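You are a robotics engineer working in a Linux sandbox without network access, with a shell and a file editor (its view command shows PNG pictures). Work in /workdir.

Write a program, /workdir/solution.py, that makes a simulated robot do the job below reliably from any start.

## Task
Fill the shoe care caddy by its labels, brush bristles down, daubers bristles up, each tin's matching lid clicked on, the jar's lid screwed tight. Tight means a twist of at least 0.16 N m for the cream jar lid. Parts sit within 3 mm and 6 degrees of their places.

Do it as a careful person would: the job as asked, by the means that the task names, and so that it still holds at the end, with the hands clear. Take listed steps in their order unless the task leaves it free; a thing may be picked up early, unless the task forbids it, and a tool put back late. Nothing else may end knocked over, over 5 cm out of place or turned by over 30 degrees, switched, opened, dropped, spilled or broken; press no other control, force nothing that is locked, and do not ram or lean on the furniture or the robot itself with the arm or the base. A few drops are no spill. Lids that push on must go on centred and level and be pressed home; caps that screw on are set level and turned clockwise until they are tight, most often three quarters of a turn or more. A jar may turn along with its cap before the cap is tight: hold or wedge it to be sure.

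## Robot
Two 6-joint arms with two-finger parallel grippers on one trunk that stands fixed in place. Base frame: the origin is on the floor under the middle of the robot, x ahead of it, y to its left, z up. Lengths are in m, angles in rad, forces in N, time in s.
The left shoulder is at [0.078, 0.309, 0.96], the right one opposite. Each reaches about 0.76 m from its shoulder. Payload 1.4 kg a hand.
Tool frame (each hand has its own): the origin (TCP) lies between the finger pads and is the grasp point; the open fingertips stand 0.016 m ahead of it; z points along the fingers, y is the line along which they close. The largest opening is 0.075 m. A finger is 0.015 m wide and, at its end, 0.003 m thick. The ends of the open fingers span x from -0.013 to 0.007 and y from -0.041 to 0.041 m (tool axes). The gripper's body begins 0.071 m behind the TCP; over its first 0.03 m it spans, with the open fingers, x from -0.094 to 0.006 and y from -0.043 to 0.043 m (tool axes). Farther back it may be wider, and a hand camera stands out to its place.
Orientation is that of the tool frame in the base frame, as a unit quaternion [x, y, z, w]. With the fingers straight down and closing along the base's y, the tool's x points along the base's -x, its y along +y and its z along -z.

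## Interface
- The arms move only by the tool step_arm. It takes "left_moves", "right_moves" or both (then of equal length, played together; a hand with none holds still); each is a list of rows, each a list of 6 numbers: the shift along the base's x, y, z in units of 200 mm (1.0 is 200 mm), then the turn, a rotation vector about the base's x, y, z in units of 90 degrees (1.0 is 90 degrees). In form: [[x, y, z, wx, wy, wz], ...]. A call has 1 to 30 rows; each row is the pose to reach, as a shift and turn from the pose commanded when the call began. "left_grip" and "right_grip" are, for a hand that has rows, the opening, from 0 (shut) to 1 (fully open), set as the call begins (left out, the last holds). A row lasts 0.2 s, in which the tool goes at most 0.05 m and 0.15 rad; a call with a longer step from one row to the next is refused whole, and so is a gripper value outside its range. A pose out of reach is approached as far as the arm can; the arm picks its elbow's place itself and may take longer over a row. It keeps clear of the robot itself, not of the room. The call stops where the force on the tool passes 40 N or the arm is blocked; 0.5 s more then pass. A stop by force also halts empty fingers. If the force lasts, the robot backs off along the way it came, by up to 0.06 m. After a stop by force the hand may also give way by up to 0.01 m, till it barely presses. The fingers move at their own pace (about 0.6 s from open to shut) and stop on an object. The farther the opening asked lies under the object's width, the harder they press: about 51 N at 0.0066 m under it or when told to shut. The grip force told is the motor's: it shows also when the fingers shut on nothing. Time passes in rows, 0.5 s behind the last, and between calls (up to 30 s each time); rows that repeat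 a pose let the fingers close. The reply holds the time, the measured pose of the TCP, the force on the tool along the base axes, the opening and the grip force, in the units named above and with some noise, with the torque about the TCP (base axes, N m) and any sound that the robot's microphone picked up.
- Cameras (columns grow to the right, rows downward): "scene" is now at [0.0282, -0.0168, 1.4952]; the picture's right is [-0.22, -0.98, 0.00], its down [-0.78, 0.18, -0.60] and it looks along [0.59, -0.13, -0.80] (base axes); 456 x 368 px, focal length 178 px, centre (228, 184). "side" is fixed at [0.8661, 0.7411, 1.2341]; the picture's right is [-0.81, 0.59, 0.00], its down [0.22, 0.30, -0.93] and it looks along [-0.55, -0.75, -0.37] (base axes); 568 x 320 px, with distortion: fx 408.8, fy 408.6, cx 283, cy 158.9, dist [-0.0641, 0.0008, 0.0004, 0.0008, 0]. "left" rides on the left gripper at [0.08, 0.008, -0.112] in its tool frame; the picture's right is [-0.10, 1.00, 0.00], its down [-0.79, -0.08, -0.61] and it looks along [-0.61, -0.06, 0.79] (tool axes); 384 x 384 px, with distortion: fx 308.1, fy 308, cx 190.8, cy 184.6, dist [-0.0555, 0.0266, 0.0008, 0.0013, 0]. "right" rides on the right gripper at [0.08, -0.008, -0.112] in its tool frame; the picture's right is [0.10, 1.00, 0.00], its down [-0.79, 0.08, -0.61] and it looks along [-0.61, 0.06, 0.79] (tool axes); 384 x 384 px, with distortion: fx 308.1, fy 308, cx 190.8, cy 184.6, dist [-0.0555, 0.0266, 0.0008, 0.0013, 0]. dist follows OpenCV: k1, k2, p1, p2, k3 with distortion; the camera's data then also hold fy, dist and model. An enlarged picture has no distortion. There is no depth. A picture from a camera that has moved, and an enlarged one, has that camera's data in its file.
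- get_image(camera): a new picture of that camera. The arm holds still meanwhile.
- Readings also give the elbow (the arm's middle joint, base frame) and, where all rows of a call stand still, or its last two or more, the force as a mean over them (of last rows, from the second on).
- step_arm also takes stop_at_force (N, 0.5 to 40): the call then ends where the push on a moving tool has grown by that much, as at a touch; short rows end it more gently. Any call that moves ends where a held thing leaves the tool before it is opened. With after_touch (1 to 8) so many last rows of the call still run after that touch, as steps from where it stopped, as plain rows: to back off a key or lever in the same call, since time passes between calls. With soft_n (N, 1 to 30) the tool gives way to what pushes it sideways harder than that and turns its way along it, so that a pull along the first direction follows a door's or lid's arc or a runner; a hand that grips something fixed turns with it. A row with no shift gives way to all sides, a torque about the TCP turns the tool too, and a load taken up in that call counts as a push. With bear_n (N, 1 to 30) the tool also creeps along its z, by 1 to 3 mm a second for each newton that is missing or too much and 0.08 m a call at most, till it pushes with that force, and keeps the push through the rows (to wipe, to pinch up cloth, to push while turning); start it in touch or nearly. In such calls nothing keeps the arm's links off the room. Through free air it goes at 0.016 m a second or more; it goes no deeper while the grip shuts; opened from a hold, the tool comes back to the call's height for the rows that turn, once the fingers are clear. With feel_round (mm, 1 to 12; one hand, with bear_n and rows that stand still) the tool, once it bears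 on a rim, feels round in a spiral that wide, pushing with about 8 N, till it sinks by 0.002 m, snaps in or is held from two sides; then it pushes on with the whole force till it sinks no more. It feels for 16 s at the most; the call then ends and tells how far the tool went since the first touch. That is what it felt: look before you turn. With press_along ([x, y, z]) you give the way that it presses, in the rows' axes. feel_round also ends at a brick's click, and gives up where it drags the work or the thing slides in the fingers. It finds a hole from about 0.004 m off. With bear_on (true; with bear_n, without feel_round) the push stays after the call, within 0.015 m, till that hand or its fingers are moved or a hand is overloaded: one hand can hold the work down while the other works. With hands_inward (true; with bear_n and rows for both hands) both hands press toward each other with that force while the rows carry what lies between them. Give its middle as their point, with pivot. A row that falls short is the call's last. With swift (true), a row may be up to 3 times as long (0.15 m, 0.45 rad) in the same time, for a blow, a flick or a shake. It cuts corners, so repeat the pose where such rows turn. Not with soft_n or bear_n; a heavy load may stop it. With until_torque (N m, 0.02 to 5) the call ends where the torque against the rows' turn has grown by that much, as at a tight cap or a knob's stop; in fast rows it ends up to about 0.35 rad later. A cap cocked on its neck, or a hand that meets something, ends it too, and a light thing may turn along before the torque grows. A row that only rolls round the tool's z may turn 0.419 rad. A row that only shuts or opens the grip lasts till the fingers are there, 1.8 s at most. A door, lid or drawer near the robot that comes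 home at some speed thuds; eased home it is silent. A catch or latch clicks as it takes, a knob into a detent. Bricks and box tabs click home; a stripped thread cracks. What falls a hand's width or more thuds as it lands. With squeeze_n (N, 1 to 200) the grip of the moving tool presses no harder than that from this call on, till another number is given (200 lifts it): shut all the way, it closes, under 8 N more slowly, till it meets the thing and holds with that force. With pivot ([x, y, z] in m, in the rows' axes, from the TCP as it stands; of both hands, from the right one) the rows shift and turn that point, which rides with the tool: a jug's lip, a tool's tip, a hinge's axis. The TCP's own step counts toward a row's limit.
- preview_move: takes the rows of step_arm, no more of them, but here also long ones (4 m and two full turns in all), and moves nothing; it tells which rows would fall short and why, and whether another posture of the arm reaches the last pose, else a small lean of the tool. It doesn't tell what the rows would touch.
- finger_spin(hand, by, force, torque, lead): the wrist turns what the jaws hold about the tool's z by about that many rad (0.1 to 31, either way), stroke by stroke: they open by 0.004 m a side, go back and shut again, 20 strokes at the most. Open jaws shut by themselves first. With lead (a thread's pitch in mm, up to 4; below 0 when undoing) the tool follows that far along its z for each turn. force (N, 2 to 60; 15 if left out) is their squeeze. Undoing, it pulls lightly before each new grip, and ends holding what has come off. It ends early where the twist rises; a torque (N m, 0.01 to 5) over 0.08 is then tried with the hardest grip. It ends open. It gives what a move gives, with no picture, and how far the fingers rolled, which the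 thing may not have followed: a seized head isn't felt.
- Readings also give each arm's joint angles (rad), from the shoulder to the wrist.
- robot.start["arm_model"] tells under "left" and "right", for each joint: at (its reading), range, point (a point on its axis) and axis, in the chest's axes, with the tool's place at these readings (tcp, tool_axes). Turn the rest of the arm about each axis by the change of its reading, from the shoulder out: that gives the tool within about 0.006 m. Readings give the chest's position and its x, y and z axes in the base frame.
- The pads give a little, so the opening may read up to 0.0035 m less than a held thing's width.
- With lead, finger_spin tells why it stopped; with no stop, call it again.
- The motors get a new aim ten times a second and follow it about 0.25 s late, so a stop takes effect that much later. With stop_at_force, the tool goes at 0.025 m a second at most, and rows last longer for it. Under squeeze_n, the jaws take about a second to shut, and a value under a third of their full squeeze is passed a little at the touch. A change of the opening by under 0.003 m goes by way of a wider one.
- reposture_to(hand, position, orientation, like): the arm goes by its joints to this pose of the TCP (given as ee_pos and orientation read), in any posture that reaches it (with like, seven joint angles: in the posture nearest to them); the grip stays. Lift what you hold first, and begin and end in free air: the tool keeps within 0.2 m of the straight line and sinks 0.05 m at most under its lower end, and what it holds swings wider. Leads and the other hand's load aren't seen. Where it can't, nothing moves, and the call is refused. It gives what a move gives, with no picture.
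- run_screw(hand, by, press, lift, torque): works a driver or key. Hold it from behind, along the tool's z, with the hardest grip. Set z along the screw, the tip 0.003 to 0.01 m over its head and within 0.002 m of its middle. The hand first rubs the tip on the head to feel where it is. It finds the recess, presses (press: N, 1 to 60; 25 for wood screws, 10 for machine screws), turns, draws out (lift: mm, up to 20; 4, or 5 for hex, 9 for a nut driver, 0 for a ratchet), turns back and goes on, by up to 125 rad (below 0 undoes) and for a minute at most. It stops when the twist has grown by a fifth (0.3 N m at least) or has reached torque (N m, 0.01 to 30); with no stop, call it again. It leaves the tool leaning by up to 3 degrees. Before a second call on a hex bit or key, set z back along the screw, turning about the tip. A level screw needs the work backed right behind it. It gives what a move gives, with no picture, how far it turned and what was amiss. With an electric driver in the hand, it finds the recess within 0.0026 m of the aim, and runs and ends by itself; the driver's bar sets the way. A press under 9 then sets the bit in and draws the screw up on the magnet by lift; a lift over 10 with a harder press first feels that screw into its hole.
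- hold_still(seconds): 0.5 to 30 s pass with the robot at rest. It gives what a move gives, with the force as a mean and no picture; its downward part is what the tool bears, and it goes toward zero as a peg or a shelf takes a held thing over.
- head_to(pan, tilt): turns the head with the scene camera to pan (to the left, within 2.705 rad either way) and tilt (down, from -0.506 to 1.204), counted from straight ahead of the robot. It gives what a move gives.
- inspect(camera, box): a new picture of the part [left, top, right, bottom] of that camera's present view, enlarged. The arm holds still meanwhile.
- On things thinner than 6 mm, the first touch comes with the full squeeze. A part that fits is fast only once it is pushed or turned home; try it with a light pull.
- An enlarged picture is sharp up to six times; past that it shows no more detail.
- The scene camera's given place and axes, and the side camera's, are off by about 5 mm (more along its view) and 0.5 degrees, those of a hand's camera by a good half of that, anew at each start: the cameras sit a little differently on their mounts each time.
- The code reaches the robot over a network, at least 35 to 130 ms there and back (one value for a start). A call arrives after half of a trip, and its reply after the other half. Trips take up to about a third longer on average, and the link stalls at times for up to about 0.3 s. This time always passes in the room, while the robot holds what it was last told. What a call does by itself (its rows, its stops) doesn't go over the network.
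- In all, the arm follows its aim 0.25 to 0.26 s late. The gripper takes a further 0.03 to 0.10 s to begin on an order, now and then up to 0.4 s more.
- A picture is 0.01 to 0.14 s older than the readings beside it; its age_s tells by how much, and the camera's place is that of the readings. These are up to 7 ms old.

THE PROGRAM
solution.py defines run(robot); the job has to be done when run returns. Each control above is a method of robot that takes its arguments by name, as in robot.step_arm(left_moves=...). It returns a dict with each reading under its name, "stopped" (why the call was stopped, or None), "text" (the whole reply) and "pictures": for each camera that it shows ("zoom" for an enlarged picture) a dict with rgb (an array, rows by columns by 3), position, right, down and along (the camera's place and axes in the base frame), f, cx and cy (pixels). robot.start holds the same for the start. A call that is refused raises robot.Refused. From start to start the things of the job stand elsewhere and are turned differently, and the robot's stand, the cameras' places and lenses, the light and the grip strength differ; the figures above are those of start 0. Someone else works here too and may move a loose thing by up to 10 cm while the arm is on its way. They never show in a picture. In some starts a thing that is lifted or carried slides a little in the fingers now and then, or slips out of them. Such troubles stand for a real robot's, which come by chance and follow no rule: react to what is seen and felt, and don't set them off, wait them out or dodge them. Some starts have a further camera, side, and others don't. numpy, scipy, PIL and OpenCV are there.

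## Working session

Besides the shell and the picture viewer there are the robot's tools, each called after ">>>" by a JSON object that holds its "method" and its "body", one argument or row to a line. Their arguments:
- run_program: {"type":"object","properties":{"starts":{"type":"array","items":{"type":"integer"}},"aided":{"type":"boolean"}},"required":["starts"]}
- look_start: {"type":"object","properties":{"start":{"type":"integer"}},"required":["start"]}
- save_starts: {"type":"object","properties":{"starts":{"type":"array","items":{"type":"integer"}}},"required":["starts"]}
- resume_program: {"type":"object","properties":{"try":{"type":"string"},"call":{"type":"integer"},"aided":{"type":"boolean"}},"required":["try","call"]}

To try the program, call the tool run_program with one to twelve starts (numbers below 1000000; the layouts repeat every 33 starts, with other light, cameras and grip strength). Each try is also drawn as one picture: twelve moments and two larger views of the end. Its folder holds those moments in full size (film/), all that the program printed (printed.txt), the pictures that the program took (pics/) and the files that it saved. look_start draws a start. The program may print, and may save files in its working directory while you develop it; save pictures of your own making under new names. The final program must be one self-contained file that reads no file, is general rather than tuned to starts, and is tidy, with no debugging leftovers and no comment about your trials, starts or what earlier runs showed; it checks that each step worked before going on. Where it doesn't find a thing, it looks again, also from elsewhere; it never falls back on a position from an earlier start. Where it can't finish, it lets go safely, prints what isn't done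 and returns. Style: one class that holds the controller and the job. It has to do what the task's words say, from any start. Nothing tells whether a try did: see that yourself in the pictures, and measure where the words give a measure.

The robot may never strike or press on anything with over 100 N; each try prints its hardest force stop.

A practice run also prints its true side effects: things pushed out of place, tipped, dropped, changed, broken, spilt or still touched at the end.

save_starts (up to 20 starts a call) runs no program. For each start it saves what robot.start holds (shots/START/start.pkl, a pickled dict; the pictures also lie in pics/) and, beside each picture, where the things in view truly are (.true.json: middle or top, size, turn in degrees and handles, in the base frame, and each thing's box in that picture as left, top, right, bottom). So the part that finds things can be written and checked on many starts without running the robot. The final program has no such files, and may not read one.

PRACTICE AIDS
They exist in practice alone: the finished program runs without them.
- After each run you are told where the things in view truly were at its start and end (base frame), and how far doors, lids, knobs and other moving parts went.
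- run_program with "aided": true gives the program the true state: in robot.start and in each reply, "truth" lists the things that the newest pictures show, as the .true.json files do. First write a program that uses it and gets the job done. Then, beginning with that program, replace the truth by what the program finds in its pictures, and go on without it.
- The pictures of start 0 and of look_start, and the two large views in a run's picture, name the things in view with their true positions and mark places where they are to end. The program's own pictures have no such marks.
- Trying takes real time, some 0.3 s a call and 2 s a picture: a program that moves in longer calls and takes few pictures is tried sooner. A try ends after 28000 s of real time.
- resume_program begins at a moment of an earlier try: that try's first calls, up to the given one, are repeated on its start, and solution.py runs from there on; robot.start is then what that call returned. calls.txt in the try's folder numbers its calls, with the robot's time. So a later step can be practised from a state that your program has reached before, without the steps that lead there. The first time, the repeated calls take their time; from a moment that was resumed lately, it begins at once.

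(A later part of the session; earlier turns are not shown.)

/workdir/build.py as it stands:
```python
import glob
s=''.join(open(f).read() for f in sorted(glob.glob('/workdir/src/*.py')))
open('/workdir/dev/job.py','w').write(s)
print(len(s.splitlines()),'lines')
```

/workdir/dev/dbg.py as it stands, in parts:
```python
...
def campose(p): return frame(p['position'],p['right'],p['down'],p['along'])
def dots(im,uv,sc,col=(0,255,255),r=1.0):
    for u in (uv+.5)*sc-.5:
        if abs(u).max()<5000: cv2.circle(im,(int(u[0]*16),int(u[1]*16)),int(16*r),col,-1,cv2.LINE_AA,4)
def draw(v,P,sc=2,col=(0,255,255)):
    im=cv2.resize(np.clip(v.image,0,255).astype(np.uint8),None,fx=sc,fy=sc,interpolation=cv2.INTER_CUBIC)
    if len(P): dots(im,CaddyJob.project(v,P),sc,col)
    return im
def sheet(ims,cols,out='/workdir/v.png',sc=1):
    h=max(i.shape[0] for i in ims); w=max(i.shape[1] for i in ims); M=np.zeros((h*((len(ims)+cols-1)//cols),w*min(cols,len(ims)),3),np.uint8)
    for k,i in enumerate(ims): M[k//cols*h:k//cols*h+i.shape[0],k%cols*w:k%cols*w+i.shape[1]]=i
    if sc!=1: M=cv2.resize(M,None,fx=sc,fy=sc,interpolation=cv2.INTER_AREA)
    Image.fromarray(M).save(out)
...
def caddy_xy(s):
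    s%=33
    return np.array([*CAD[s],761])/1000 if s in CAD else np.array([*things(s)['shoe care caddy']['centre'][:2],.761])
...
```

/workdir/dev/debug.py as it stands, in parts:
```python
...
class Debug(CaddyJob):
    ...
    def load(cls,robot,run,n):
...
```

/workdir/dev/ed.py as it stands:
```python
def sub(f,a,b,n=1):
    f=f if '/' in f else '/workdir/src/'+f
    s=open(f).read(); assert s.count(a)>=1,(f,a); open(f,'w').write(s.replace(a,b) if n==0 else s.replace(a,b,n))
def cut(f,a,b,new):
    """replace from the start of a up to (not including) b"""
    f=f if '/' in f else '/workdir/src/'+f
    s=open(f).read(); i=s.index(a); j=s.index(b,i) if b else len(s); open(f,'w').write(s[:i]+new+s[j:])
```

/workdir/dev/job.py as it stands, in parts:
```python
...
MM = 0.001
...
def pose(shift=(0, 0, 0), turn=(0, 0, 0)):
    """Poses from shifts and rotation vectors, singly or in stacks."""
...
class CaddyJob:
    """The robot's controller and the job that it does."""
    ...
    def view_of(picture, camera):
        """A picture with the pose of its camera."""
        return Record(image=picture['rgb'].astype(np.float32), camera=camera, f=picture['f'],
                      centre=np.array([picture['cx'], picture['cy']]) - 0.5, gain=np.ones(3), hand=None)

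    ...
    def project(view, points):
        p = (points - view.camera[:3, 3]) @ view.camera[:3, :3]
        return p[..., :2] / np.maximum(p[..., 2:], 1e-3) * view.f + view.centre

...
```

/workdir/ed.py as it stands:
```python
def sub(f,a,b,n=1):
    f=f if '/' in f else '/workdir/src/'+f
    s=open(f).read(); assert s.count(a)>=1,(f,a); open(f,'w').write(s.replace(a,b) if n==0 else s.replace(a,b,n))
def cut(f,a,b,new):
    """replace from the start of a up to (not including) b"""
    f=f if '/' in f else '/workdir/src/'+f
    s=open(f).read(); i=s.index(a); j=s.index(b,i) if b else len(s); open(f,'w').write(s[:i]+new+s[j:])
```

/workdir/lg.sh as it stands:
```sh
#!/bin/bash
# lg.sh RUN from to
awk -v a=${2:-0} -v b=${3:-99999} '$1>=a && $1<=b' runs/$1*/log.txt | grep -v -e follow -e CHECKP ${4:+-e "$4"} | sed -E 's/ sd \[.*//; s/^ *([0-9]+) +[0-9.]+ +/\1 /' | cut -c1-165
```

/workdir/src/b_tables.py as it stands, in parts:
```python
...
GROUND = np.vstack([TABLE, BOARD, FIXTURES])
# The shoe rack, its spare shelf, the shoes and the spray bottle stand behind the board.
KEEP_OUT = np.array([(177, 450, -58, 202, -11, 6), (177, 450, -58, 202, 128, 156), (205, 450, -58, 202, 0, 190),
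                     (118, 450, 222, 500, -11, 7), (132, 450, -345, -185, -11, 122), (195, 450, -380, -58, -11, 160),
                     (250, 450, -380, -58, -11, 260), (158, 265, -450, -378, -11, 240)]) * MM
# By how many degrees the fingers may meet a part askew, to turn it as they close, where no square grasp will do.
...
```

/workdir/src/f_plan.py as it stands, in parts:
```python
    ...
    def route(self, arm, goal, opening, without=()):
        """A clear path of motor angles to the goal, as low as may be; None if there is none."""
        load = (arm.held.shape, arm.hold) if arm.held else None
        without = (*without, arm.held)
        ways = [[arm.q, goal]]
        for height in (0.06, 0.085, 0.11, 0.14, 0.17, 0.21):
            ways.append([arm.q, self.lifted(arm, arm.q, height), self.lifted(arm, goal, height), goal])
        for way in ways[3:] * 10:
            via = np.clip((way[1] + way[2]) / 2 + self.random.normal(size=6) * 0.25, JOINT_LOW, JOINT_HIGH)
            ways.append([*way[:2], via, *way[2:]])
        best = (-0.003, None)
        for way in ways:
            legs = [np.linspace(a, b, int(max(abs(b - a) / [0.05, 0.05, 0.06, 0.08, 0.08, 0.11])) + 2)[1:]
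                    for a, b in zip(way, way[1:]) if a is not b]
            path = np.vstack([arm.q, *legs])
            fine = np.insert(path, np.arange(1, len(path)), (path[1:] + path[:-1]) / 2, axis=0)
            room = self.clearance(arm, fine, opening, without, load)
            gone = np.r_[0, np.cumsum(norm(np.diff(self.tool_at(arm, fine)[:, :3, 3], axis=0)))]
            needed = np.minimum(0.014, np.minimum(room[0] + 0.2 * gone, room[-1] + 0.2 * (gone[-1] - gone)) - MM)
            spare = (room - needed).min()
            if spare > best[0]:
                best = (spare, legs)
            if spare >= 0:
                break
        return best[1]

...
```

View /workdir/v.png

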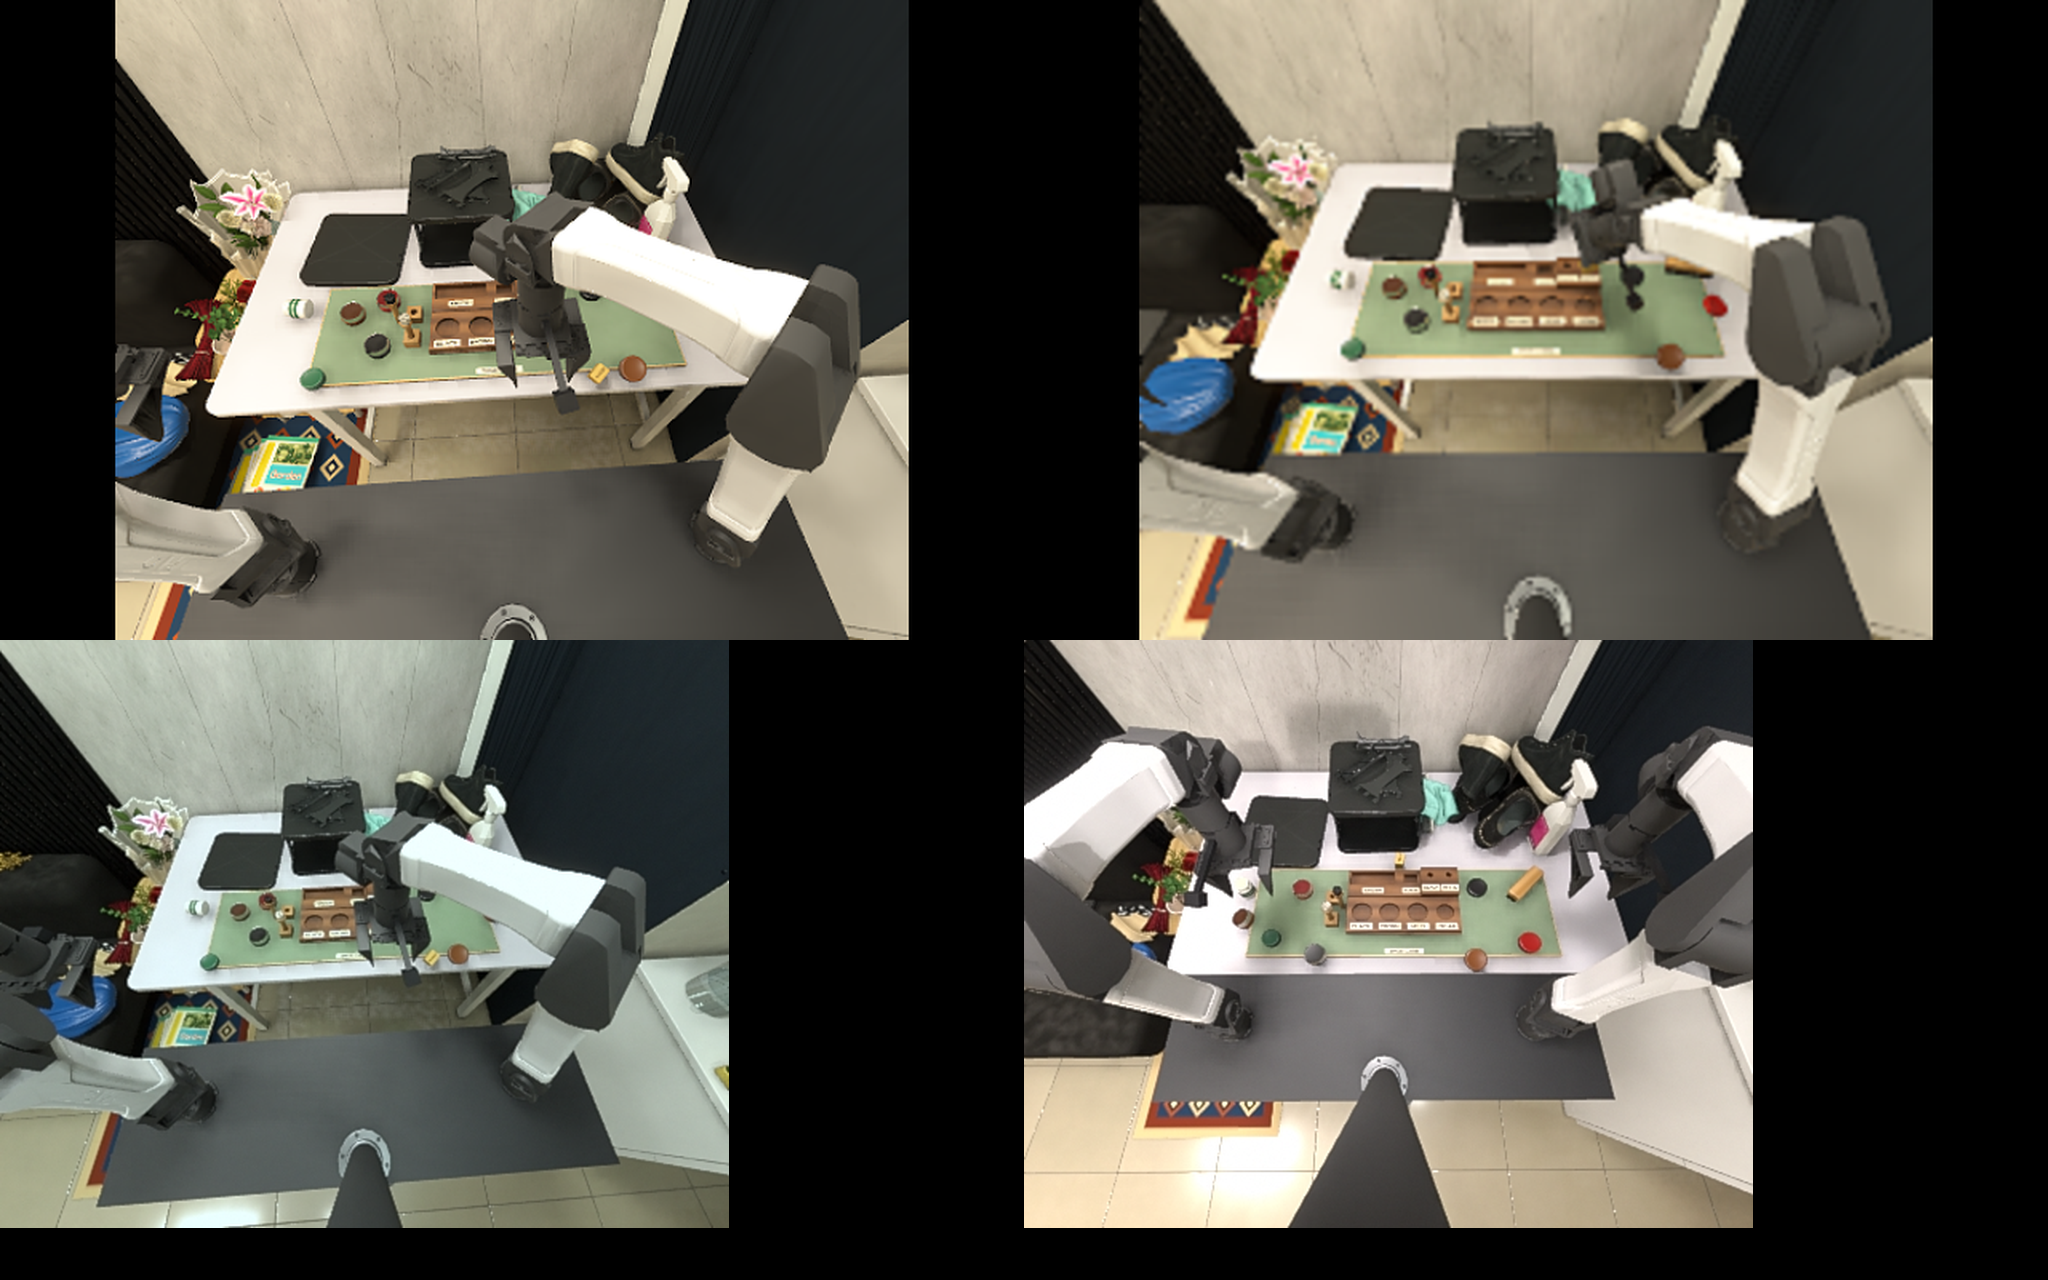

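```bash
cd /workdir && cat > dev/t24.py <<'E'
from dbg import *
ims=[]
for s in (14,0,1,29):
    st=pickle.load(open(f'/workdir/shots/{s}/start.pkl','rb')); p=st['pictures']['scene']
    cam=pose(-caddy_xy(s))@campose(p); v=CaddyJob.view_of(p,cam)
    im=draw(v,np.zeros((0,3)),3)
    for y,col in ((-.60,(255,0,0)),(-.66,(0,255,0)),(-.72,(0,128,255))):
        P=np.array([(x,y,-.761) for x in np.arange(-.5,.6,.03)]+[(.55,y,z) for z in np.arange(-.2,.7,.03)])
        dots(im,CaddyJob.project(v,P),3,col,1.5)
    ims.append(im[:,600:])
sheet(ims,4,sc=.65)
E
cd dev && python t24.py
```

```text
(no output)
```

View /workdir/v.png

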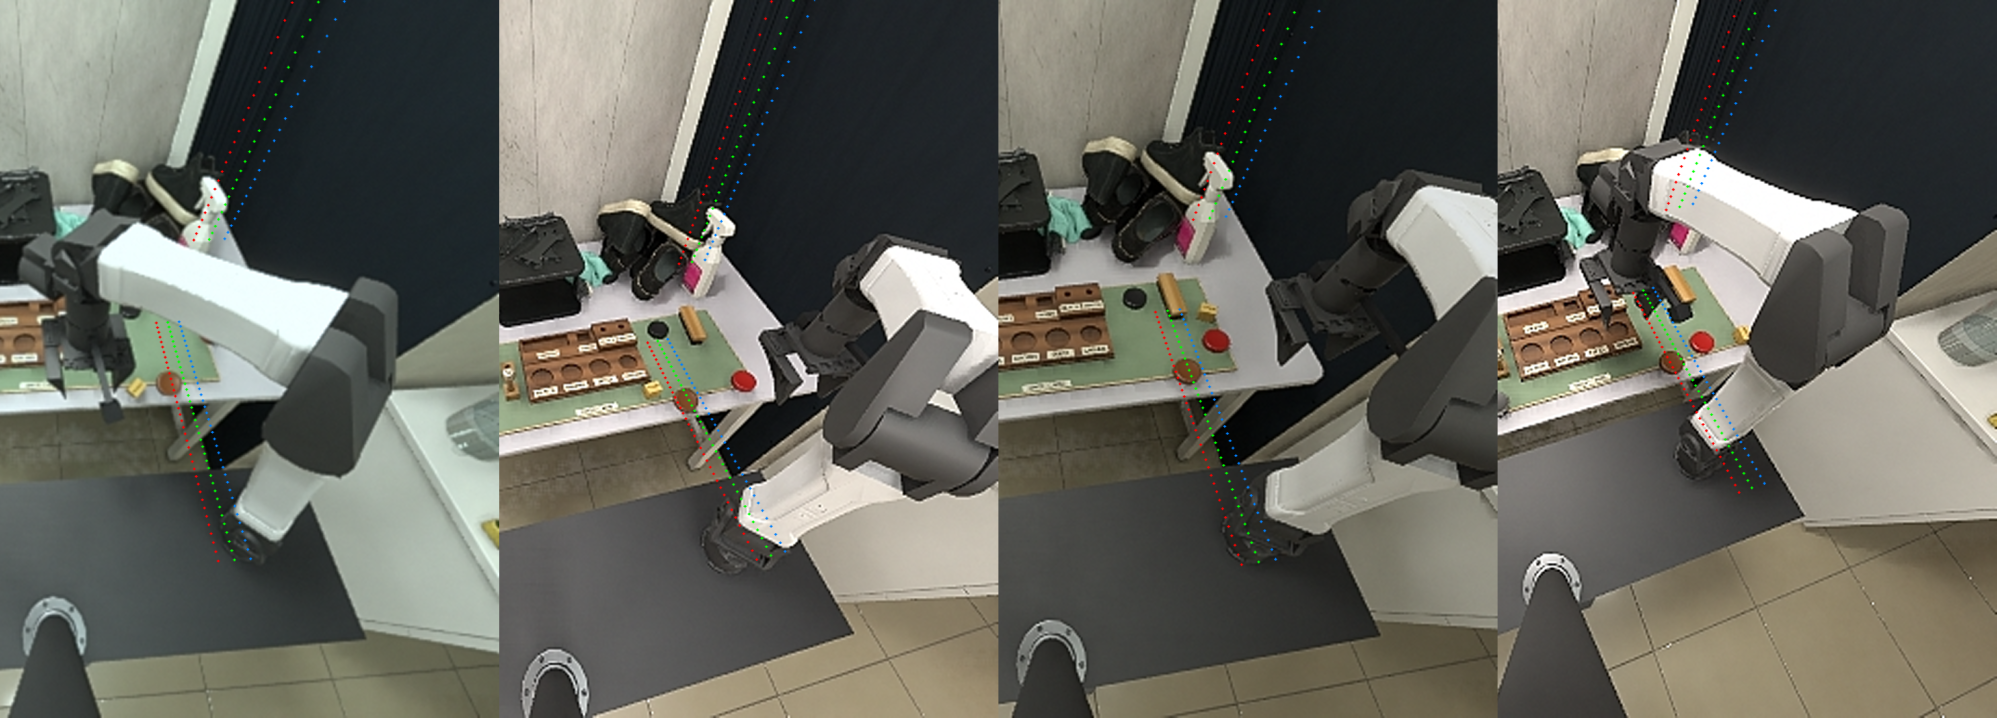

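```bash
cd /workdir && python - <<'E'
from ed import *
sub('b_tables.py',"# The shoe rack, its spare shelf, the shoes and the spray bottle stand behind the board.","# The shoe rack, its spare shelf, the shoes and the spray bottle stand behind the board, and a wall to its right.")
sub('b_tables.py',"(158, 265, -450, -378, -11, 240)]) * MM","(158, 265, -450, -378, -11, 240),\n                     (-300, 600, -900, -645, -760, 900)]) * MM")
sub('f_plan.py',"""        for way in ways[3:] * 10:
""","""        for way in ways[3:]:
            ways += [[*way[:2], np.r_[turned[0], tucked[1:]], *way[2:]] for tucked, turned in (way[1:3], way[2:0:-1])]
        for way in ways[3:7] * 10:
""")
E
python build.py; for s in 46 51 52 54; do echo == $s; grep -e 'suede' runs/040_start$s/log.txt | grep -v CHECKP | head -14| sed -E 's/^ *([0-9]+) +[0-9.]+ +/\1 /' | cut -c1-170; done; cat dev/show.py
```

```text
1820 lines
== 46
8 found v1 suede block m 1.64 (136.4 90.3 1.7 t89.7) true [152.  89.   2.] t90 y-95.0 est-true [ 1.4  0.  -0.2]
29 PLAN suede block lr10.4@130(-115,-48,t90) 70.4s
35 located suede block merit 1.20 sup 0.62 n 55 [9.6 -18.3 3.7 | 2.8 4.1 88.3] (146.0 71.9 5.4 t90.9)
35 RESULT suede block lr10.4@130(-115,-48,t90) moved calls 6 (146.0 71.9 5.4 t90.9) true [152.  89.   2.] t90 y-95.0 est-true [-4.3 -0.2  3.2]
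41 PLAN suede block NONE 0.1s
101 PLAN suede block NONE 0.1s
130 PLAN suede block NONE 0.1s
191 PLAN suede block NONE 0.1s
223 PLAN suede block NONE 0.1s
258 PLAN suede block NONE 0.1s
289 PLAN suede block NONE 0.1s
336 PLAN suede block NONE 0.1s
379 PLAN suede block NONE 0.1s
405 PLAN suede block NONE 0.1s
== 51
8 found v1 suede block m 1.61 (135.5 16.0 1.8 t89.8) true [151.  23.   2.] t90 y-67.0 est-true [ 0.1 -0.3 -0.2]
26 PLAN suede block rr9.6@130L12(-100,-293,t90) 74.2s
29 located suede block merit 1.27 sup 0.71 n 49 [18.6 -9.4 1.7 | -0.2 0.0 91.5] (154.0 6.5 3.5 t90.1)
29 RESULT suede block rr9.6@130L12(-100,-293,t90) moved calls 3 (154.0 6.5 3.5 t90.1) true [151.  23.   2.] t90 y-67.0 est-true [-4.1 -1.   1.5]
34 PLAN suede block NONE 0.1s
89 PLAN suede block NONE 0.1s
110 PLAN suede block NONE 0.1s
150 PLAN suede block NONE 0.1s
177 PLAN suede block NONE 0.1s
207 PLAN suede block NONE 0.1s
249 PLAN suede block NONE 0.1s
290 PLAN suede block NONE 0.1s
319 PLAN suede block NONE 0.1s
390 PLAN suede block NONE 0.1s
== 52
8 found v1 suede block m 1.65 (128.4 -96.1 -5.3 t19.3) true [133. -95.  11.] t19 y-43.0 est-true [ 0.9 -0.2 -0.3]
24 PLAN suede block rr3.8@55L12(20,-220,t0) 2.3s
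27 located suede block merit 1.32 sup 0.78 n 38 [-12.2 8.3 23.0 | 56.8 66.2 -19.6] (116.2 -87.8 17.7 t102.1)
27 RESULT suede block rr3.8@55L12(20,-220,t0) moved calls 3 (116.2 -87.8 17.7 t102.1) true [133. -95.  11.] t19 y-43.0 est-true [-4.3 -3.7  3.2]
== 54
8 found v1 suede block m 1.70 (160.8 14.8 1.3 t88.4) true [151.   0.   2.] t90 y-122.0 est-true [ 0.8  0.3 -0.2]
24 PLAN suede block NONE 0.1s
68 PLAN suede block NONE 0.1s
112 PLAN suede block NONE 0.1s
147 PLAN suede block NONE 0.1s
192 PLAN suede block NONE 0.1s
216 PLAN suede block NONE 0.1s
248 PLAN suede block NONE 0.1s
288 PLAN suede block NONE 0.1s
320 PLAN suede block NONE 0.1s
338 PLAN suede block NONE 0.1s
394 PLAN suede block NONE 0.1s
421 PLAN suede block NONE 0.1s
504 PLAN suede block NONE 0.1s
"""show.py run v1 v2 ... : hand/scene views with the model drawn as it was known at the NEXT saved view (or same with -s)"""
from dbg import *
a=sys.argv[1:]; run=glob.glob('/workdir/runs/'+a[0]+'*')[0]; raw='-r' in a; same='-s' in a
sc=float(([x[2:] for x in a if x.startswith('-x')]+['1.3'])[0]); J=job(0); ims=[]
for k in [int(x) for x in a[1:] if x[0]!='-']:
    d=pickle.load(open(f'{run}/views/{k:03d}.pkl','rb')); v=d['view']; v.image=v.image.astype(np.float32)
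    for p in J.parts: p.pose=d['poses'][p.name]
    if raw: im=draw(v,[],sc)
    else:
        im=overlay(J,v,sc); P=LANDMARKS.points[J.visible(v,LANDMARKS.points,J.solids())]; dots(im,J.project(v,P),sc,(255,0,255),.8)
    cv2.putText(im,f"{k} {d['tag']}",(3,14),0,.5,(255,255,0),1); ims.append(im)
sheet(ims,3 if ims[0].shape[1]<700 else 1)
```

```bash
cd /workdir && for s in 46 51 52; do grep -B1 -m1 'located suede' runs/040_start$s/log.txt | head -1 | cut -c1-60; done; cat > dev/t25.py <<'E'
from dbg import *
ims=[];ims2=[]
for s,k in ((46,10),(51,10),(52,10)):
    for kk,out,sc in ((k,ims,1.5),(1,ims2,4)):
        d=pickle.load(open(f'/workdir/runs/040_start{s}/views/{kk:03d}.pkl','rb')); v=d['view']; v.image=v.image.astype(np.float32)
        im=draw(v,[],sc)
        if kk==1:
            c=np.array(d['truth']['suede block']['centre'])-caddy_xy(s); u=(CaddyJob.project(v,c)*sc).astype(int)
            im=im[max(u[1]-290,0):u[1]+286,u[0]-288:u[0]+288]
        out.append(im)
sheet(ims+ims2,3)
E
cd dev && python t25.py
```

```text
  35  141.3  cal left v10 sup 0.80 n 21 jump [-1.2 -0.6 -2.1
  29  124.9  cal right v9 sup 0.79 n 27 jump [0.2 -1.4 -3.2 
  27   91.2  cal right v8 sup 0.65 n 32 jump [-2.6 0.6 -1.7 Traceback (most recent call last):
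  File "/workdir/dev/t25.py", line 5, in <module>
    d=pickle.load(open(f'/workdir/runs/040_start{s}/views/{kk:03d}.pkl','rb')); v=d['view']; v.image=v.image.astype(np.float32)
                  ~~~~^^^^^^^^^^^^^^^^^^^^^^^^^^^^^^^^^^^^^^^^^^^^^^^^^^^^^^^
FileNotFoundError: [Errno 2] No such file or directory: '/workdir/runs/040_start52/views/010.pkl'
```

```bash
cd /workdir/dev && sed -i 's/((46,10),(51,10),(52,10))/((46,10),(51,9),(52,8))/' t25.py && python t25.py
```

```text
(no output)
```

View /workdir/v.png

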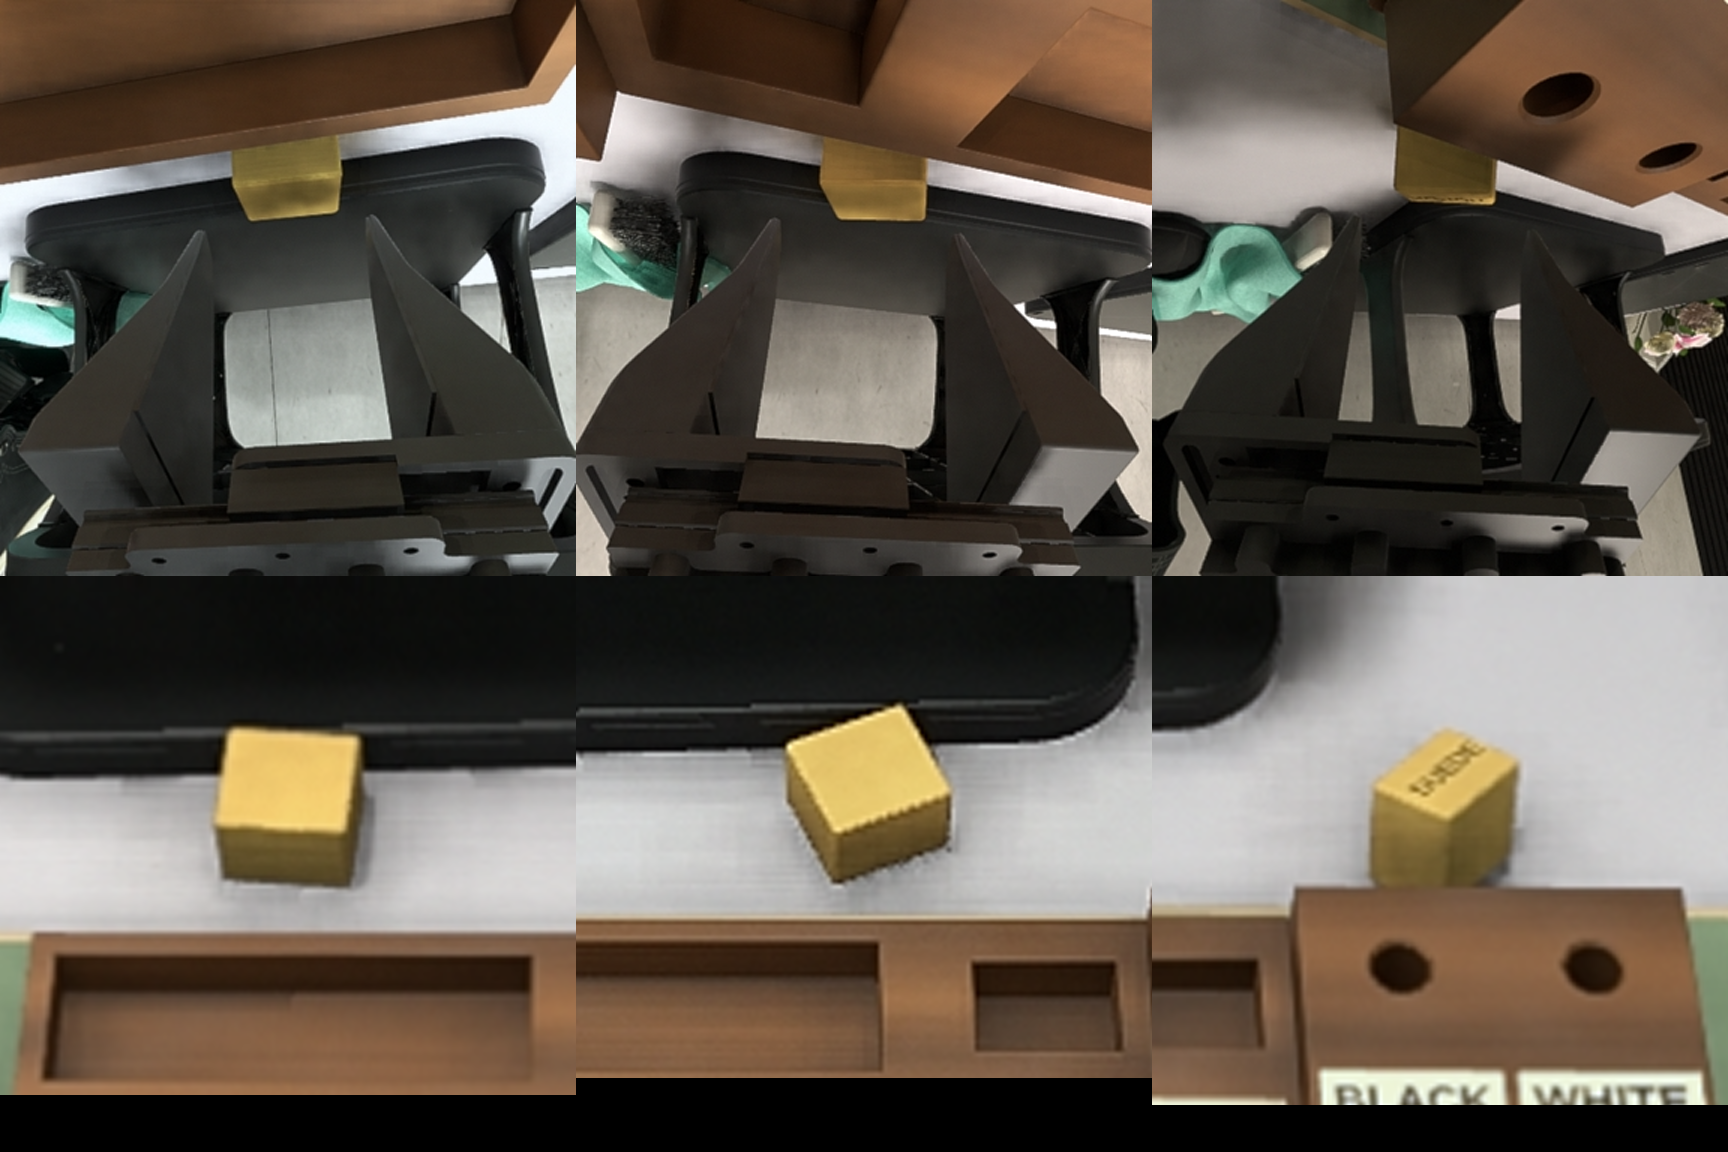

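```bash
cd /workdir && cat dev/t7.py dev/t8.py; grep -n -B12 -A6 DROPPED runs/040_start54/log.txt | sed -E 's/ sd \[.*//; s/^[0-9]+[-:] *([0-9]+) +/\1 /' | cut -c1-150; grep -l DROPPED runs/*/log.txt; grep -h DROPPED runs/*/log.txt
```

```text
from dbg import *
import multiprocessing as mp
S=[int(a) for a in sys.argv[1:]] or range(33)
def one(s):
    J=job(s); J.base=pose(-caddy_xy(s)); seed_truth(J,s); t0=time.time(); line=''
    for a in J.arms: a.q=J.parked(a)
    todo=list(J.parts)
    for rnd in range(2):
      for p in list(todo):
        if p.on is not None and not p.on.done: continue
        L=[]
        for k in range(4):
            m=J.plan(p); L.append(descr(J,p,m))
            if m is None: break
            p.pose=J.seat_of(p) if m.home else resting(p.shape,m.goal) if p.kind!='dauber' else m.goal
            if m.home: p.done=True; todo.remove(p); break
        if len(L)>(2 if p.kind=='cap' else 1) or m is None or m.cost>2: line+=f" {p.name}:"+'>'.join(L)+';'
    return ' '.join(map(str,(s,'%.0fs'%(time.time()-t0),line,'LEFT' if todo else '',[p.name for p in todo] or '')))
with mp.Pool(2) as P:
    for l in P.imap(one,S): print(l,flush=True)
from dbg import *
s=int(sys.argv[1]); J=job(s); J.base=pose(-caddy_xy(s)); seed_truth(J,s)
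for a in J.arms: a.q=J.parked(a)
p=[p for p in J.parts if p.name==sys.argv[2]][0]; home='home' in sys.argv
def worst(arm,q,op):
    _,el,wr,_,tool=J.links_at(arm,q); f=FINGER_BALLS[:,:3]+op/2*Y; out=[]
    for n,T,P,B in (('fin',tool,f,FINGER_BALLS),('fin',tool,f*(1,-1,1),FINGER_BALLS),('body',tool,BODY_BALLS[:,:3],BODY_BALLS),('wrist',wr,WRIST_BALLS[:,:3],WRIST_BALLS),('fore',el,FOREARM_BALLS[:,:3],FOREARM_BALLS)):
        c=apply(T,P)
        D=[('trunk',box_distance(apply(inv(J.base),c),TRUNK))]+[('G%d'%i,box_distance(c,[b])) for i,b in enumerate(GROUND)]+[('K%d'%i,box_distance(c,[b])) for i,b in enumerate(KEEP_OUT)]+[(o.name,shape_distance(o.shape,o.pose,c)) for o in J.parts if o is not p and o is not p.on]
        for m,d in D:
            k=(d-B[:,3]).argmin(); out.append(((d-B[:,3])[k]/MM,f'{n}({B[k,0]/MM:.0f},{B[k,2]/MM:.0f})-{m}'))
    return min(out)
poses=(J.seat_of(p) if home else p.pose)@symmetries(p.shape); R=[]
for arm in J.arms:
  for P in poses:
    for g,G in enumerate(p.grasps.tools):
        t=P@G
        if t[2,2]>.1 or abs(t[2,1])>.45: continue
        Q=[J.motors_for(arm,x) for x in (t,J.backed(t,p.shape,P),raised(t,.015))]
        if min(joint_room(q) for q in Q)<=0: continue
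        op=min(p.grasps.widths[g]+(.006 if home else .016),FULL_OPENING)
        r=J.clearance(arm,np.array(Q),op,(p,p.on)).min()
        R.append((r,arm,g,t,Q,op))
R.sort(key=lambda x:-x[0]); seen=set()
for r,arm,g,t,Q,op in R:
    key=(arm.name,round(np.degrees(np.arcsin(-t[2,0]))/5),round(np.degrees(np.arctan2(t[0,1],t[1,1]))/30))
    if key in seen: continue
    seen.add(key); print(arm.name[0],'g',g,'w%.0f pitch %.0f yaw %.0f'%(p.grasps.widths[g]/MM,np.degrees(np.arcsin(-t[2,0])),-np.degrees(np.arctan2(t[0,1],t[1,1]))),*['%.1f %s'%worst(arm,q,op) for q in Q])
    if len(seen)>=int(([a[1:] for a in sys.argv if a[0]=='-']+[4])[0]): break
320 541.7 PLAN suede block NONE 0.1s
320 541.7 PLAN cream jar lH0.7@45 0.5s
320 541.7 CHECKPOINT 320 MOVE cream jar lH0.7@45
322 550.8  follow left True dq [ 0.2 -0.1 -0.2 -0.6  0.   0. ]
323 550.8  cal left v49 sup 0.74 n 17 jump [1.1 -0.4 1.4 | -0.2 -0.5 0.1]
323 550.8  located cream jar merit 1.35 sup 0.64 n 207 [-0.8 -0.7 1.0 | -0.2 0.7 -0.0] (65.2 345.0 1.1 t0.5)
324 552.5  settle 0.5 in 1 miss [-1.1 -1.1 -0.5 | -0.1 0.3 -0.3]
328 557.4  settle 0.7 in 3 miss [-0.1 -0.3 0.9 | -0.2 0.1 -0.1]
329 559.4  grip 0.0 -> 44.2 49.3
329 559.4  pick True
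331 563.0   CALL step_arm {} STOP stopped in row 9 (left hand): the held thing left the tool; the commanded pose is now the measured one {'stopped in 
332 563.8  follow left False dq [-39.6 -46.   67.7 -31.3  38.7  46. ]
333 564.9  DROPPED cream jar (63.2 312.4 107.4 t137.9)
333 564.9 RESULT cream jar lH0.7@45 FAILED calls 13  
334 566.3  follow left True dq [-0.  -0.4 -0.1  0.1  0.1  0.1]
335 572.9  follow left True dq [-0.2  0.1 -0.4  0.  -0.2 -0.1]
338 572.9  found v50 cream jar m 1.36 (66.2 338.3 0.1 t1.2) true [ 65. 337.  26.] t0 y-92.0 est-true [0.7 1.1 0.1]
338 572.9 PLAN suede block NONE 0.1s
338 572.9 PLAN cream jar lH1.1@30 0.5s
runs/036_start42/log.txt
runs/040_start54/log.txt
 289  475.9  DROPPED red tin (-40.2 -33.8 66.2 t165.3)
 333  564.9  DROPPED cream jar (63.2 312.4 107.4 t137.9)
```

```bash
cd /workdir && ./lg.sh 040_start61 0 330 | grep -v -e 'PLAN' | awk '/RESULT/{ if ($0 !~ /DONE/) printf "%s%s\n", buf, $0; else print $0; buf=""; next} {buf=buf $0 "\n"}' | cut -c1-150 | head -120
```

```text
52 RESULT suede block rH0.7@-15 DONE calls 28 (63.9 -21.0 10.2 t0.0) true [ 64. -21.  27.] t0 y-90.0 est-true [-0.1 -0.   0.2]
80 RESULT brush rH0.3@15 DONE calls 22 (63.8 82.4 10.2 t0.0) true [64. 83. 28.] t0 y90.0 est-true [-0.2 -0.6  0.7]
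88 cal left v18 sup 0.81 n 17 jump [-0.8 -2.5 6.4 | 0.5 0.4 0.1]
88 located brown tin merit 0.91 sup 0.51 n 177 [2.2 -2.4 8.7 | 1.2 0.2 0.1] (-59.8 434.2 -2.3 t1.6)
88 RESULT brown tin lH0.1@0 lost calls 2  
93 found v19 brown tin m 1.22 (-62.0 436.6 -11.0 t0.4) true [-62. 436.   3.] t0 y101.0 est-true [-0.1  0.5 -0.5]
95 cal left v20 sup 0.81 n 18 jump [2.4 -2.0 11.5 | -1.2 -2.0 -0.6]
95 located brown tin merit 0.87 sup 0.25 n 178 [6.5 2.6 0.0 | -0.2 0.5 0.0] (-55.5 439.1 -11.0 t0.2)
96 settle 0.5 in 1 miss [1.3 0.6 0.8 | 0.1 -0.2 0.1]
107 settle 5.5 in 10 miss [-6.1 -2.5 4.5 | -0.6 1.3 0.0]
108 pick False
108 RESULT brown tin lH0.1@0 FAILED calls 15 (-55.5 439.1 -11.0 t0.2) true [-62. 436.   3.] t0 y101.0 est-true [ 6.5  3.1 -0.5]
112 found v21 brown tin m 1.21 (-62.0 436.6 -11.0 t0.4) true [-62. 436.   3.] t0 y101.0 est-true [-0.1  0.5 -0.5]
114 cal left v22 sup 0.81 n 16 jump [-2.2 -3.7 -3.5 | -0.0 0.4 0.0]
114 located brown tin merit 0.97 sup 0.32 n 172 [2.1 1.4 0.3 | -0.8 1.1 0.0] (-59.9 438.0 -10.7 t1.0)
115 settle 0.5 in 1 miss [-1.3 -0.4 -1.6 | -0.1 0.3 -0.1]
126 settle 5.8 in 10 miss [-6.7 -1.9 0.7 | -0.4 1.5 -0.0]
127 pick False
127 RESULT brown tin lH0.2@15 FAILED calls 15 (-59.9 438.0 -10.7 t1.0) true [-63. 436.   3.] t0 y101.0 est-true [ 3.3  2.1 -0.3]
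161 RESULT red tin lH0.3@10 DONE calls 30 (-36.5 -37.0 10.3 t0.0) true [-36. -37.  24.] t0 y180.0 est-true [-0.5 -0.  -0.3]
187 RESULT red lid rH0.1@0 DONE calls 21 (-36.5 -37.0 25.5 t0.0) true [-36. -37.  33.] t0 y-119.0 est-true [-0.5 -0.  -0. ]
221 RESULT cream jar lH0.5@35 DONE calls 29 (-36.5 -111.0 10.3 t0.0) true [ -36. -111.   36.] t0 y-11.0 est-true [-0.5  0.   0.3]
263 RESULT black dauber rH0.2@30 DONE calls 37 (65.5 -73.8 10.0 t0.0) true [ 66. -74.  60.] t0 y-134.0 est-true [-0.5  0.2 -1. ]
272 cal right v45 sup 0.81 n 64 jump [-1.2 0.9 0.4 | 0.1 -0.1 0.2]
272 located white dauber merit 1.14 sup 0.52 n 88 [0.8 -1.0 0.0 | -0.0 -0.9 0.0] (-91.9 180.1 -0.0 t1.0)
273 settle 0.7 in 1 miss [-1.7 1.1 1.0 | -0.5 0.1 0.4]
276 settle 0.7 in 2 miss [-0.7 -0.4 -0.5 | 0.0 0.4 0.3]
277 grip 0.0 -> 23.5 55.6
277 pick True
282 cal right v46 sup 0.66 n 119 jump [-0.0 -0.8 -0.3 | -0.2 -0.0 -0.1]
282 hold white dauber sup 0.60 n 91 change [1.9 1.2 1.3 | -0.8 0.6 -0.3] (66.0 -122.5 55.7 t0.9) true [  66. -122.  106.] t1 y-128.0 est-true [-0.7 -0
290 settle 0.5 in 8 miss [0.2 -0.2 0.3 | 0.5 0.1 -0.1]
292 cal right v47 sup 0.65 n 108 jump [-0.2 0.9 0.1 | 0.0 0.0 0.0]
292 hold white dauber sup 0.59 n 90 change [0.8 -0.1 -0.6 | 0.1 0.3 0.0] (67.0 -122.4 47.7 t0.8) true [  67. -123.   97.] t1 y-128.0 est-true [ 0.1 -0
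292 settle 2.7 in 0 miss [-0.1 1.1 1.2 | 0.8 0.2 -0.1]
295 settle 0.3 in 3 miss [0.1 -0.0 0.5 | 0.4 0.5 -0.8]
297 cal right v48 sup 0.66 n 107 jump [0.1 0.2 0.2 | 0.0 0.0 0.0]
297 hold white dauber sup 0.60 n 91 change [-0.6 -0.2 -0.1 | 0.1 -0.4 0.0] (67.3 -124.0 47.1 t0.6) true [  68. -123.   97.] t1 y-129.0 est-true [-0.2 
297 settle 0.8 in 0 miss [0.1 -0.3 0.5 | 0.0 0.6 -0.8]
298 enter True [-1.0 -0.4 -2.3 | -0.1 1.7 -0.9] F [ 0.1 -0.1  0.2]
302 lower stopped -0.5 above (65.5 -123.4 9.5 t0.1) F [ 0.6 -0.6  2.3] [-0.1   0.07 -0.01]
306 grip 38.4 -> 38.4 0.1
308 cal right v49 sup 0.65 n 97 jump [-0.2 0.1 -0.1 | -0.0 0.0 0.0]
308 located white dauber merit 1.21 sup 0.55 n 72 [-0.4 -4.2 -0.4 | -2.2 0.1 0.0] (65.4 -127.6 9.6 t2.0)
308 RESULT white dauber rH0.4@-20 FAILED calls 39 (65.4 -127.6 9.6 t2.0) true [  66. -124.   60.] t0 y-129.0 est-true [-0.6 -1.8 -1.4]
312 found v50 white dauber m 1.28 (66.5 -125.2 10.2 t0.6) true [  66. -124.   60.] t0 y-129.0 est-true [ 0.8 -0.7 -0.8]
315 cal left v51 sup 0.71 n 9 jump [0.0 0.0 0.0 | 0.0 0.0 0.0]
315 located black tin merit 1.11 sup 0.56 n 177 [-3.1 0.6 0.8 | -1.1 3.5 -0.3] (-168.5 238.1 -1.9 t14.4)
316 settle 1.0 in 1 miss [2.6 -1.2 1.3 | -0.2 -0.6 0.4]
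327 settle 9.3 in 10 miss [0.4 -1.5 11.2 | -0.6 0.5 0.4]
328 pick False
328 RESULT black tin lr2.1@-50(-127,240,t12) FAILED calls 16 (-168.5 238.1 -1.9 t14.4) true [-170.  237.    9.] t17 y-126.0 est-true [-1.9  1.   2.2]
```

```bash
cd /workdir && python dev/show.py 040_start61 18 20 22 49 51 52 -x1.5 && ./lg.sh 040_start61 328 620 | grep -v -e 'PLAN' -e settle -e hold -e press -e enter -e lower| cut -c1-150 | head -50
```

```text
328 pick False
328 RESULT black tin lr2.1@-50(-127,240,t12) FAILED calls 16 (-168.5 238.1 -1.9 t14.4) true [-170.  237.    9.] t17 y-126.0 est-true [-1.9  1.   2.2]
333 found v52 white dauber m 1.40 (66.0 -124.0 10.2 t0.7) true [  66. -124.   60.] t0 y-129.0 est-true [ 0.6 -0.2 -0.8]
336 cal left v53 sup 0.69 n 9 jump [0.0 0.0 0.0 | 0.0 0.0 0.0]
336 located black tin merit 1.12 sup 0.57 n 175 [-0.9 0.2 0.3 | -0.0 0.1 0.1] (-169.4 238.3 -1.6 t14.4)
348 pick False
348 RESULT black tin lr2.8@-50(-127,240,t12) FAILED calls 15 (-169.4 238.3 -1.6 t14.4) true [-170.  237.    9.] t17 y-126.0 est-true [-2.7  1.2  2.4]
353 found v54 white dauber m 1.41 (66.1 -124.4 10.3 t0.8) true [  66. -124.   60.] t0 y-129.0 est-true [ 0.7 -0.2 -0.7]
356 cal left v55 sup 0.69 n 9 jump [0.0 0.0 0.0 | 0.0 0.0 0.0]
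356 located black tin merit 1.12 sup 0.58 n 176 [-0.1 -0.2 -0.4 | -0.1 -0.0 -0.0] (-169.5 238.1 -2.0 t14.4)
369 pick False
369 RESULT black tin lr3.5@-50(-127,240,t12) FAILED calls 16 (-169.5 238.1 -2.0 t14.4) true [-170.  237.    9.] t17 y-126.0 est-true [-2.8  1.   2.1]
374 found v56 white dauber m 1.39 (66.1 -124.5 10.2 t0.8) true [  66. -124.   60.] t0 y-129.0 est-true [ 0.7 -0.2 -0.8]
376 cal left v57 sup 0.80 n 17 jump [0.2 1.0 -0.5 | 0.1 0.1 -0.3]
376 located brown tin merit 0.45 sup 0.35 n 170 [-3.7 0.1 0.1 | -0.1 -0.7 0.0] (-63.6 438.1 -10.6 t0.7)
376 RESULT brown tin lH0.3@-15 lost calls 2  
381 found v58 brown tin m 1.22 (-63.4 437.1 -11.0 t0.4) true [-63. 436.   3.] t0 y101.0 est-true [-0.5  1.  -0.5]
381 found v58 white dauber m 1.39 (66.2 -124.6 10.2 t0.8) true [  66. -124.   60.] t0 y-129.0 est-true [ 0.8 -0.2 -0.8]
383 cal left v59 sup 0.81 n 17 jump [0.1 0.7 -0.1 | 0.0 0.0 0.0]
383 located brown tin merit 0.54 sup 0.45 n 170 [-1.7 -0.9 7.1 | 0.2 1.1 -0.1] (-65.2 436.2 -3.9 t0.9)
383 RESULT brown tin lH0.3@-15 lost calls 2  
388 found v60 brown tin m 1.21 (-63.4 437.1 -11.0 t0.4) true [-63. 436.   3.] t0 y101.0 est-true [-0.5  1.  -0.5]
388 found v60 white dauber m 1.38 (66.2 -124.3 10.2 t0.6) true [  66. -124.   60.] t0 y-129.0 est-true [ 0.7 -0.2 -0.8]
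390 cal left v61 sup 0.81 n 17 jump [-0.0 0.0 0.0 | -0.0 -0.0 0.0]
390 located brown tin merit 0.51 sup 0.44 n 172 [-1.8 -1.0 7.4 | -0.3 1.2 -0.1] (-65.2 436.1 -3.5 t1.0)
393 grip 0.0 -> 49.6 54.5
393 pick True
398 cal left v62 sup 0.72 n 134 jump [-0.0 -0.7 -0.4 | 0.0 -0.1 -0.2]
402 cal left v63 sup 0.72 n 125 jump [0.0 0.0 -0.0 | 0.1 -0.1 -0.1]
408 cal left v64 sup 0.69 n 128 jump [-0.6 -0.1 0.1 | 0.0 0.1 -0.0]
416 cal left v65 sup 0.71 n 131 jump [0.5 0.1 0.3 | -0.0 -0.0 0.0]
425 grip 64.6 -> 64.6 0.1
427 cal left v66 sup 0.70 n 161 jump [-0.2 -0.1 -0.2 | -0.1 0.0 0.0]
427 located brown tin merit 0.56 sup 0.33 n 154 [0.7 -1.0 -3.3 | 0.2 -0.7 0.0] (-36.5 36.1 10.5 t0.4)
427 RESULT brown tin lH0.3@-15 FAILED calls 39  
433 found v67 brown tin m 1.05 (-36.3 37.6 10.3 t0.2) true [-36.  37.  24.] t0 y70.0 est-true [-0.2  0.6 -0.3]
433 found v67 white dauber m 1.40 (66.2 -124.6 10.2 t0.7) true [  66. -124.   60.] t0 y-129.0 est-true [ 0.8 -0.2 -0.8]
435 cal right v68 sup 0.80 n 30 jump [0.0 -0.2 -0.1 | -0.2 -0.2 0.1]
435 located brown lid merit 1.35 sup 0.71 n 66 [-0.6 0.7 0.1 | 0.8 1.1 0.2] (-162.2 -158.7 -3.2 t14.9)
439 grip 0.0 -> 55.3 55.1
439 pick True
444 cal right v69 sup 0.82 n 9 jump [0.0 0.0 0.0 | 0.0 0.0 0.0]
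459 grip 70.3 -> 70.2 0.2
461 cal right v70 sup 0.82 n 9 jump [0.0 0.0 0.0 | 0.0 0.0 0.0]
461 located brown lid merit 1.02 sup 0.76 n 66 [-0.6 0.2 -12.6 | -0.7 -0.3 0.0] (-99.7 -310.1 -0.1 t0.6)
461 RESULT brown lid rr2.7@-45(-100,-310,t0) moved calls 28 (-99.7 -310.1 -0.1 t0.6) true [ -99. -310.    8.] t0 y123.0 est-true [-0.7 -0.2 -0.6]
465 found v71 brown tin m 1.34 (-36.4 37.6 10.3 t0.3) true [-36.  37.  24.] t0 y70.0 est-true [-0.3  0.6 -0.3]
465 found v71 white dauber m 1.37 (66.0 -123.9 10.2 t0.7) true [  66. -124.   60.] t0 y-129.0 est-true [ 0.5 -0.1 -0.8]
467 cal right v72 sup 0.80 n 19 jump [-0.5 -0.2 0.3 | -0.1 -0.1 -0.1]
467 located brown lid merit 1.73 sup 0.78 n 66 [0.4 -0.7 -0.1 | -0.3 -0.2 0.0] (-99.3 -310.8 -0.2 t0.2)
```

View /workdir/v.png

```text
read_image /workdir/v.png failed: ret.returncode=1, ret.stderr=b'convert: the picture is 5892x1152 pixels; each side may be at most 4096\n'
```

```bash
cd /workdir && python dev/show.py 040_start61 18 20 22 49 51 66 -x1.6
```

```text
(no output)
```

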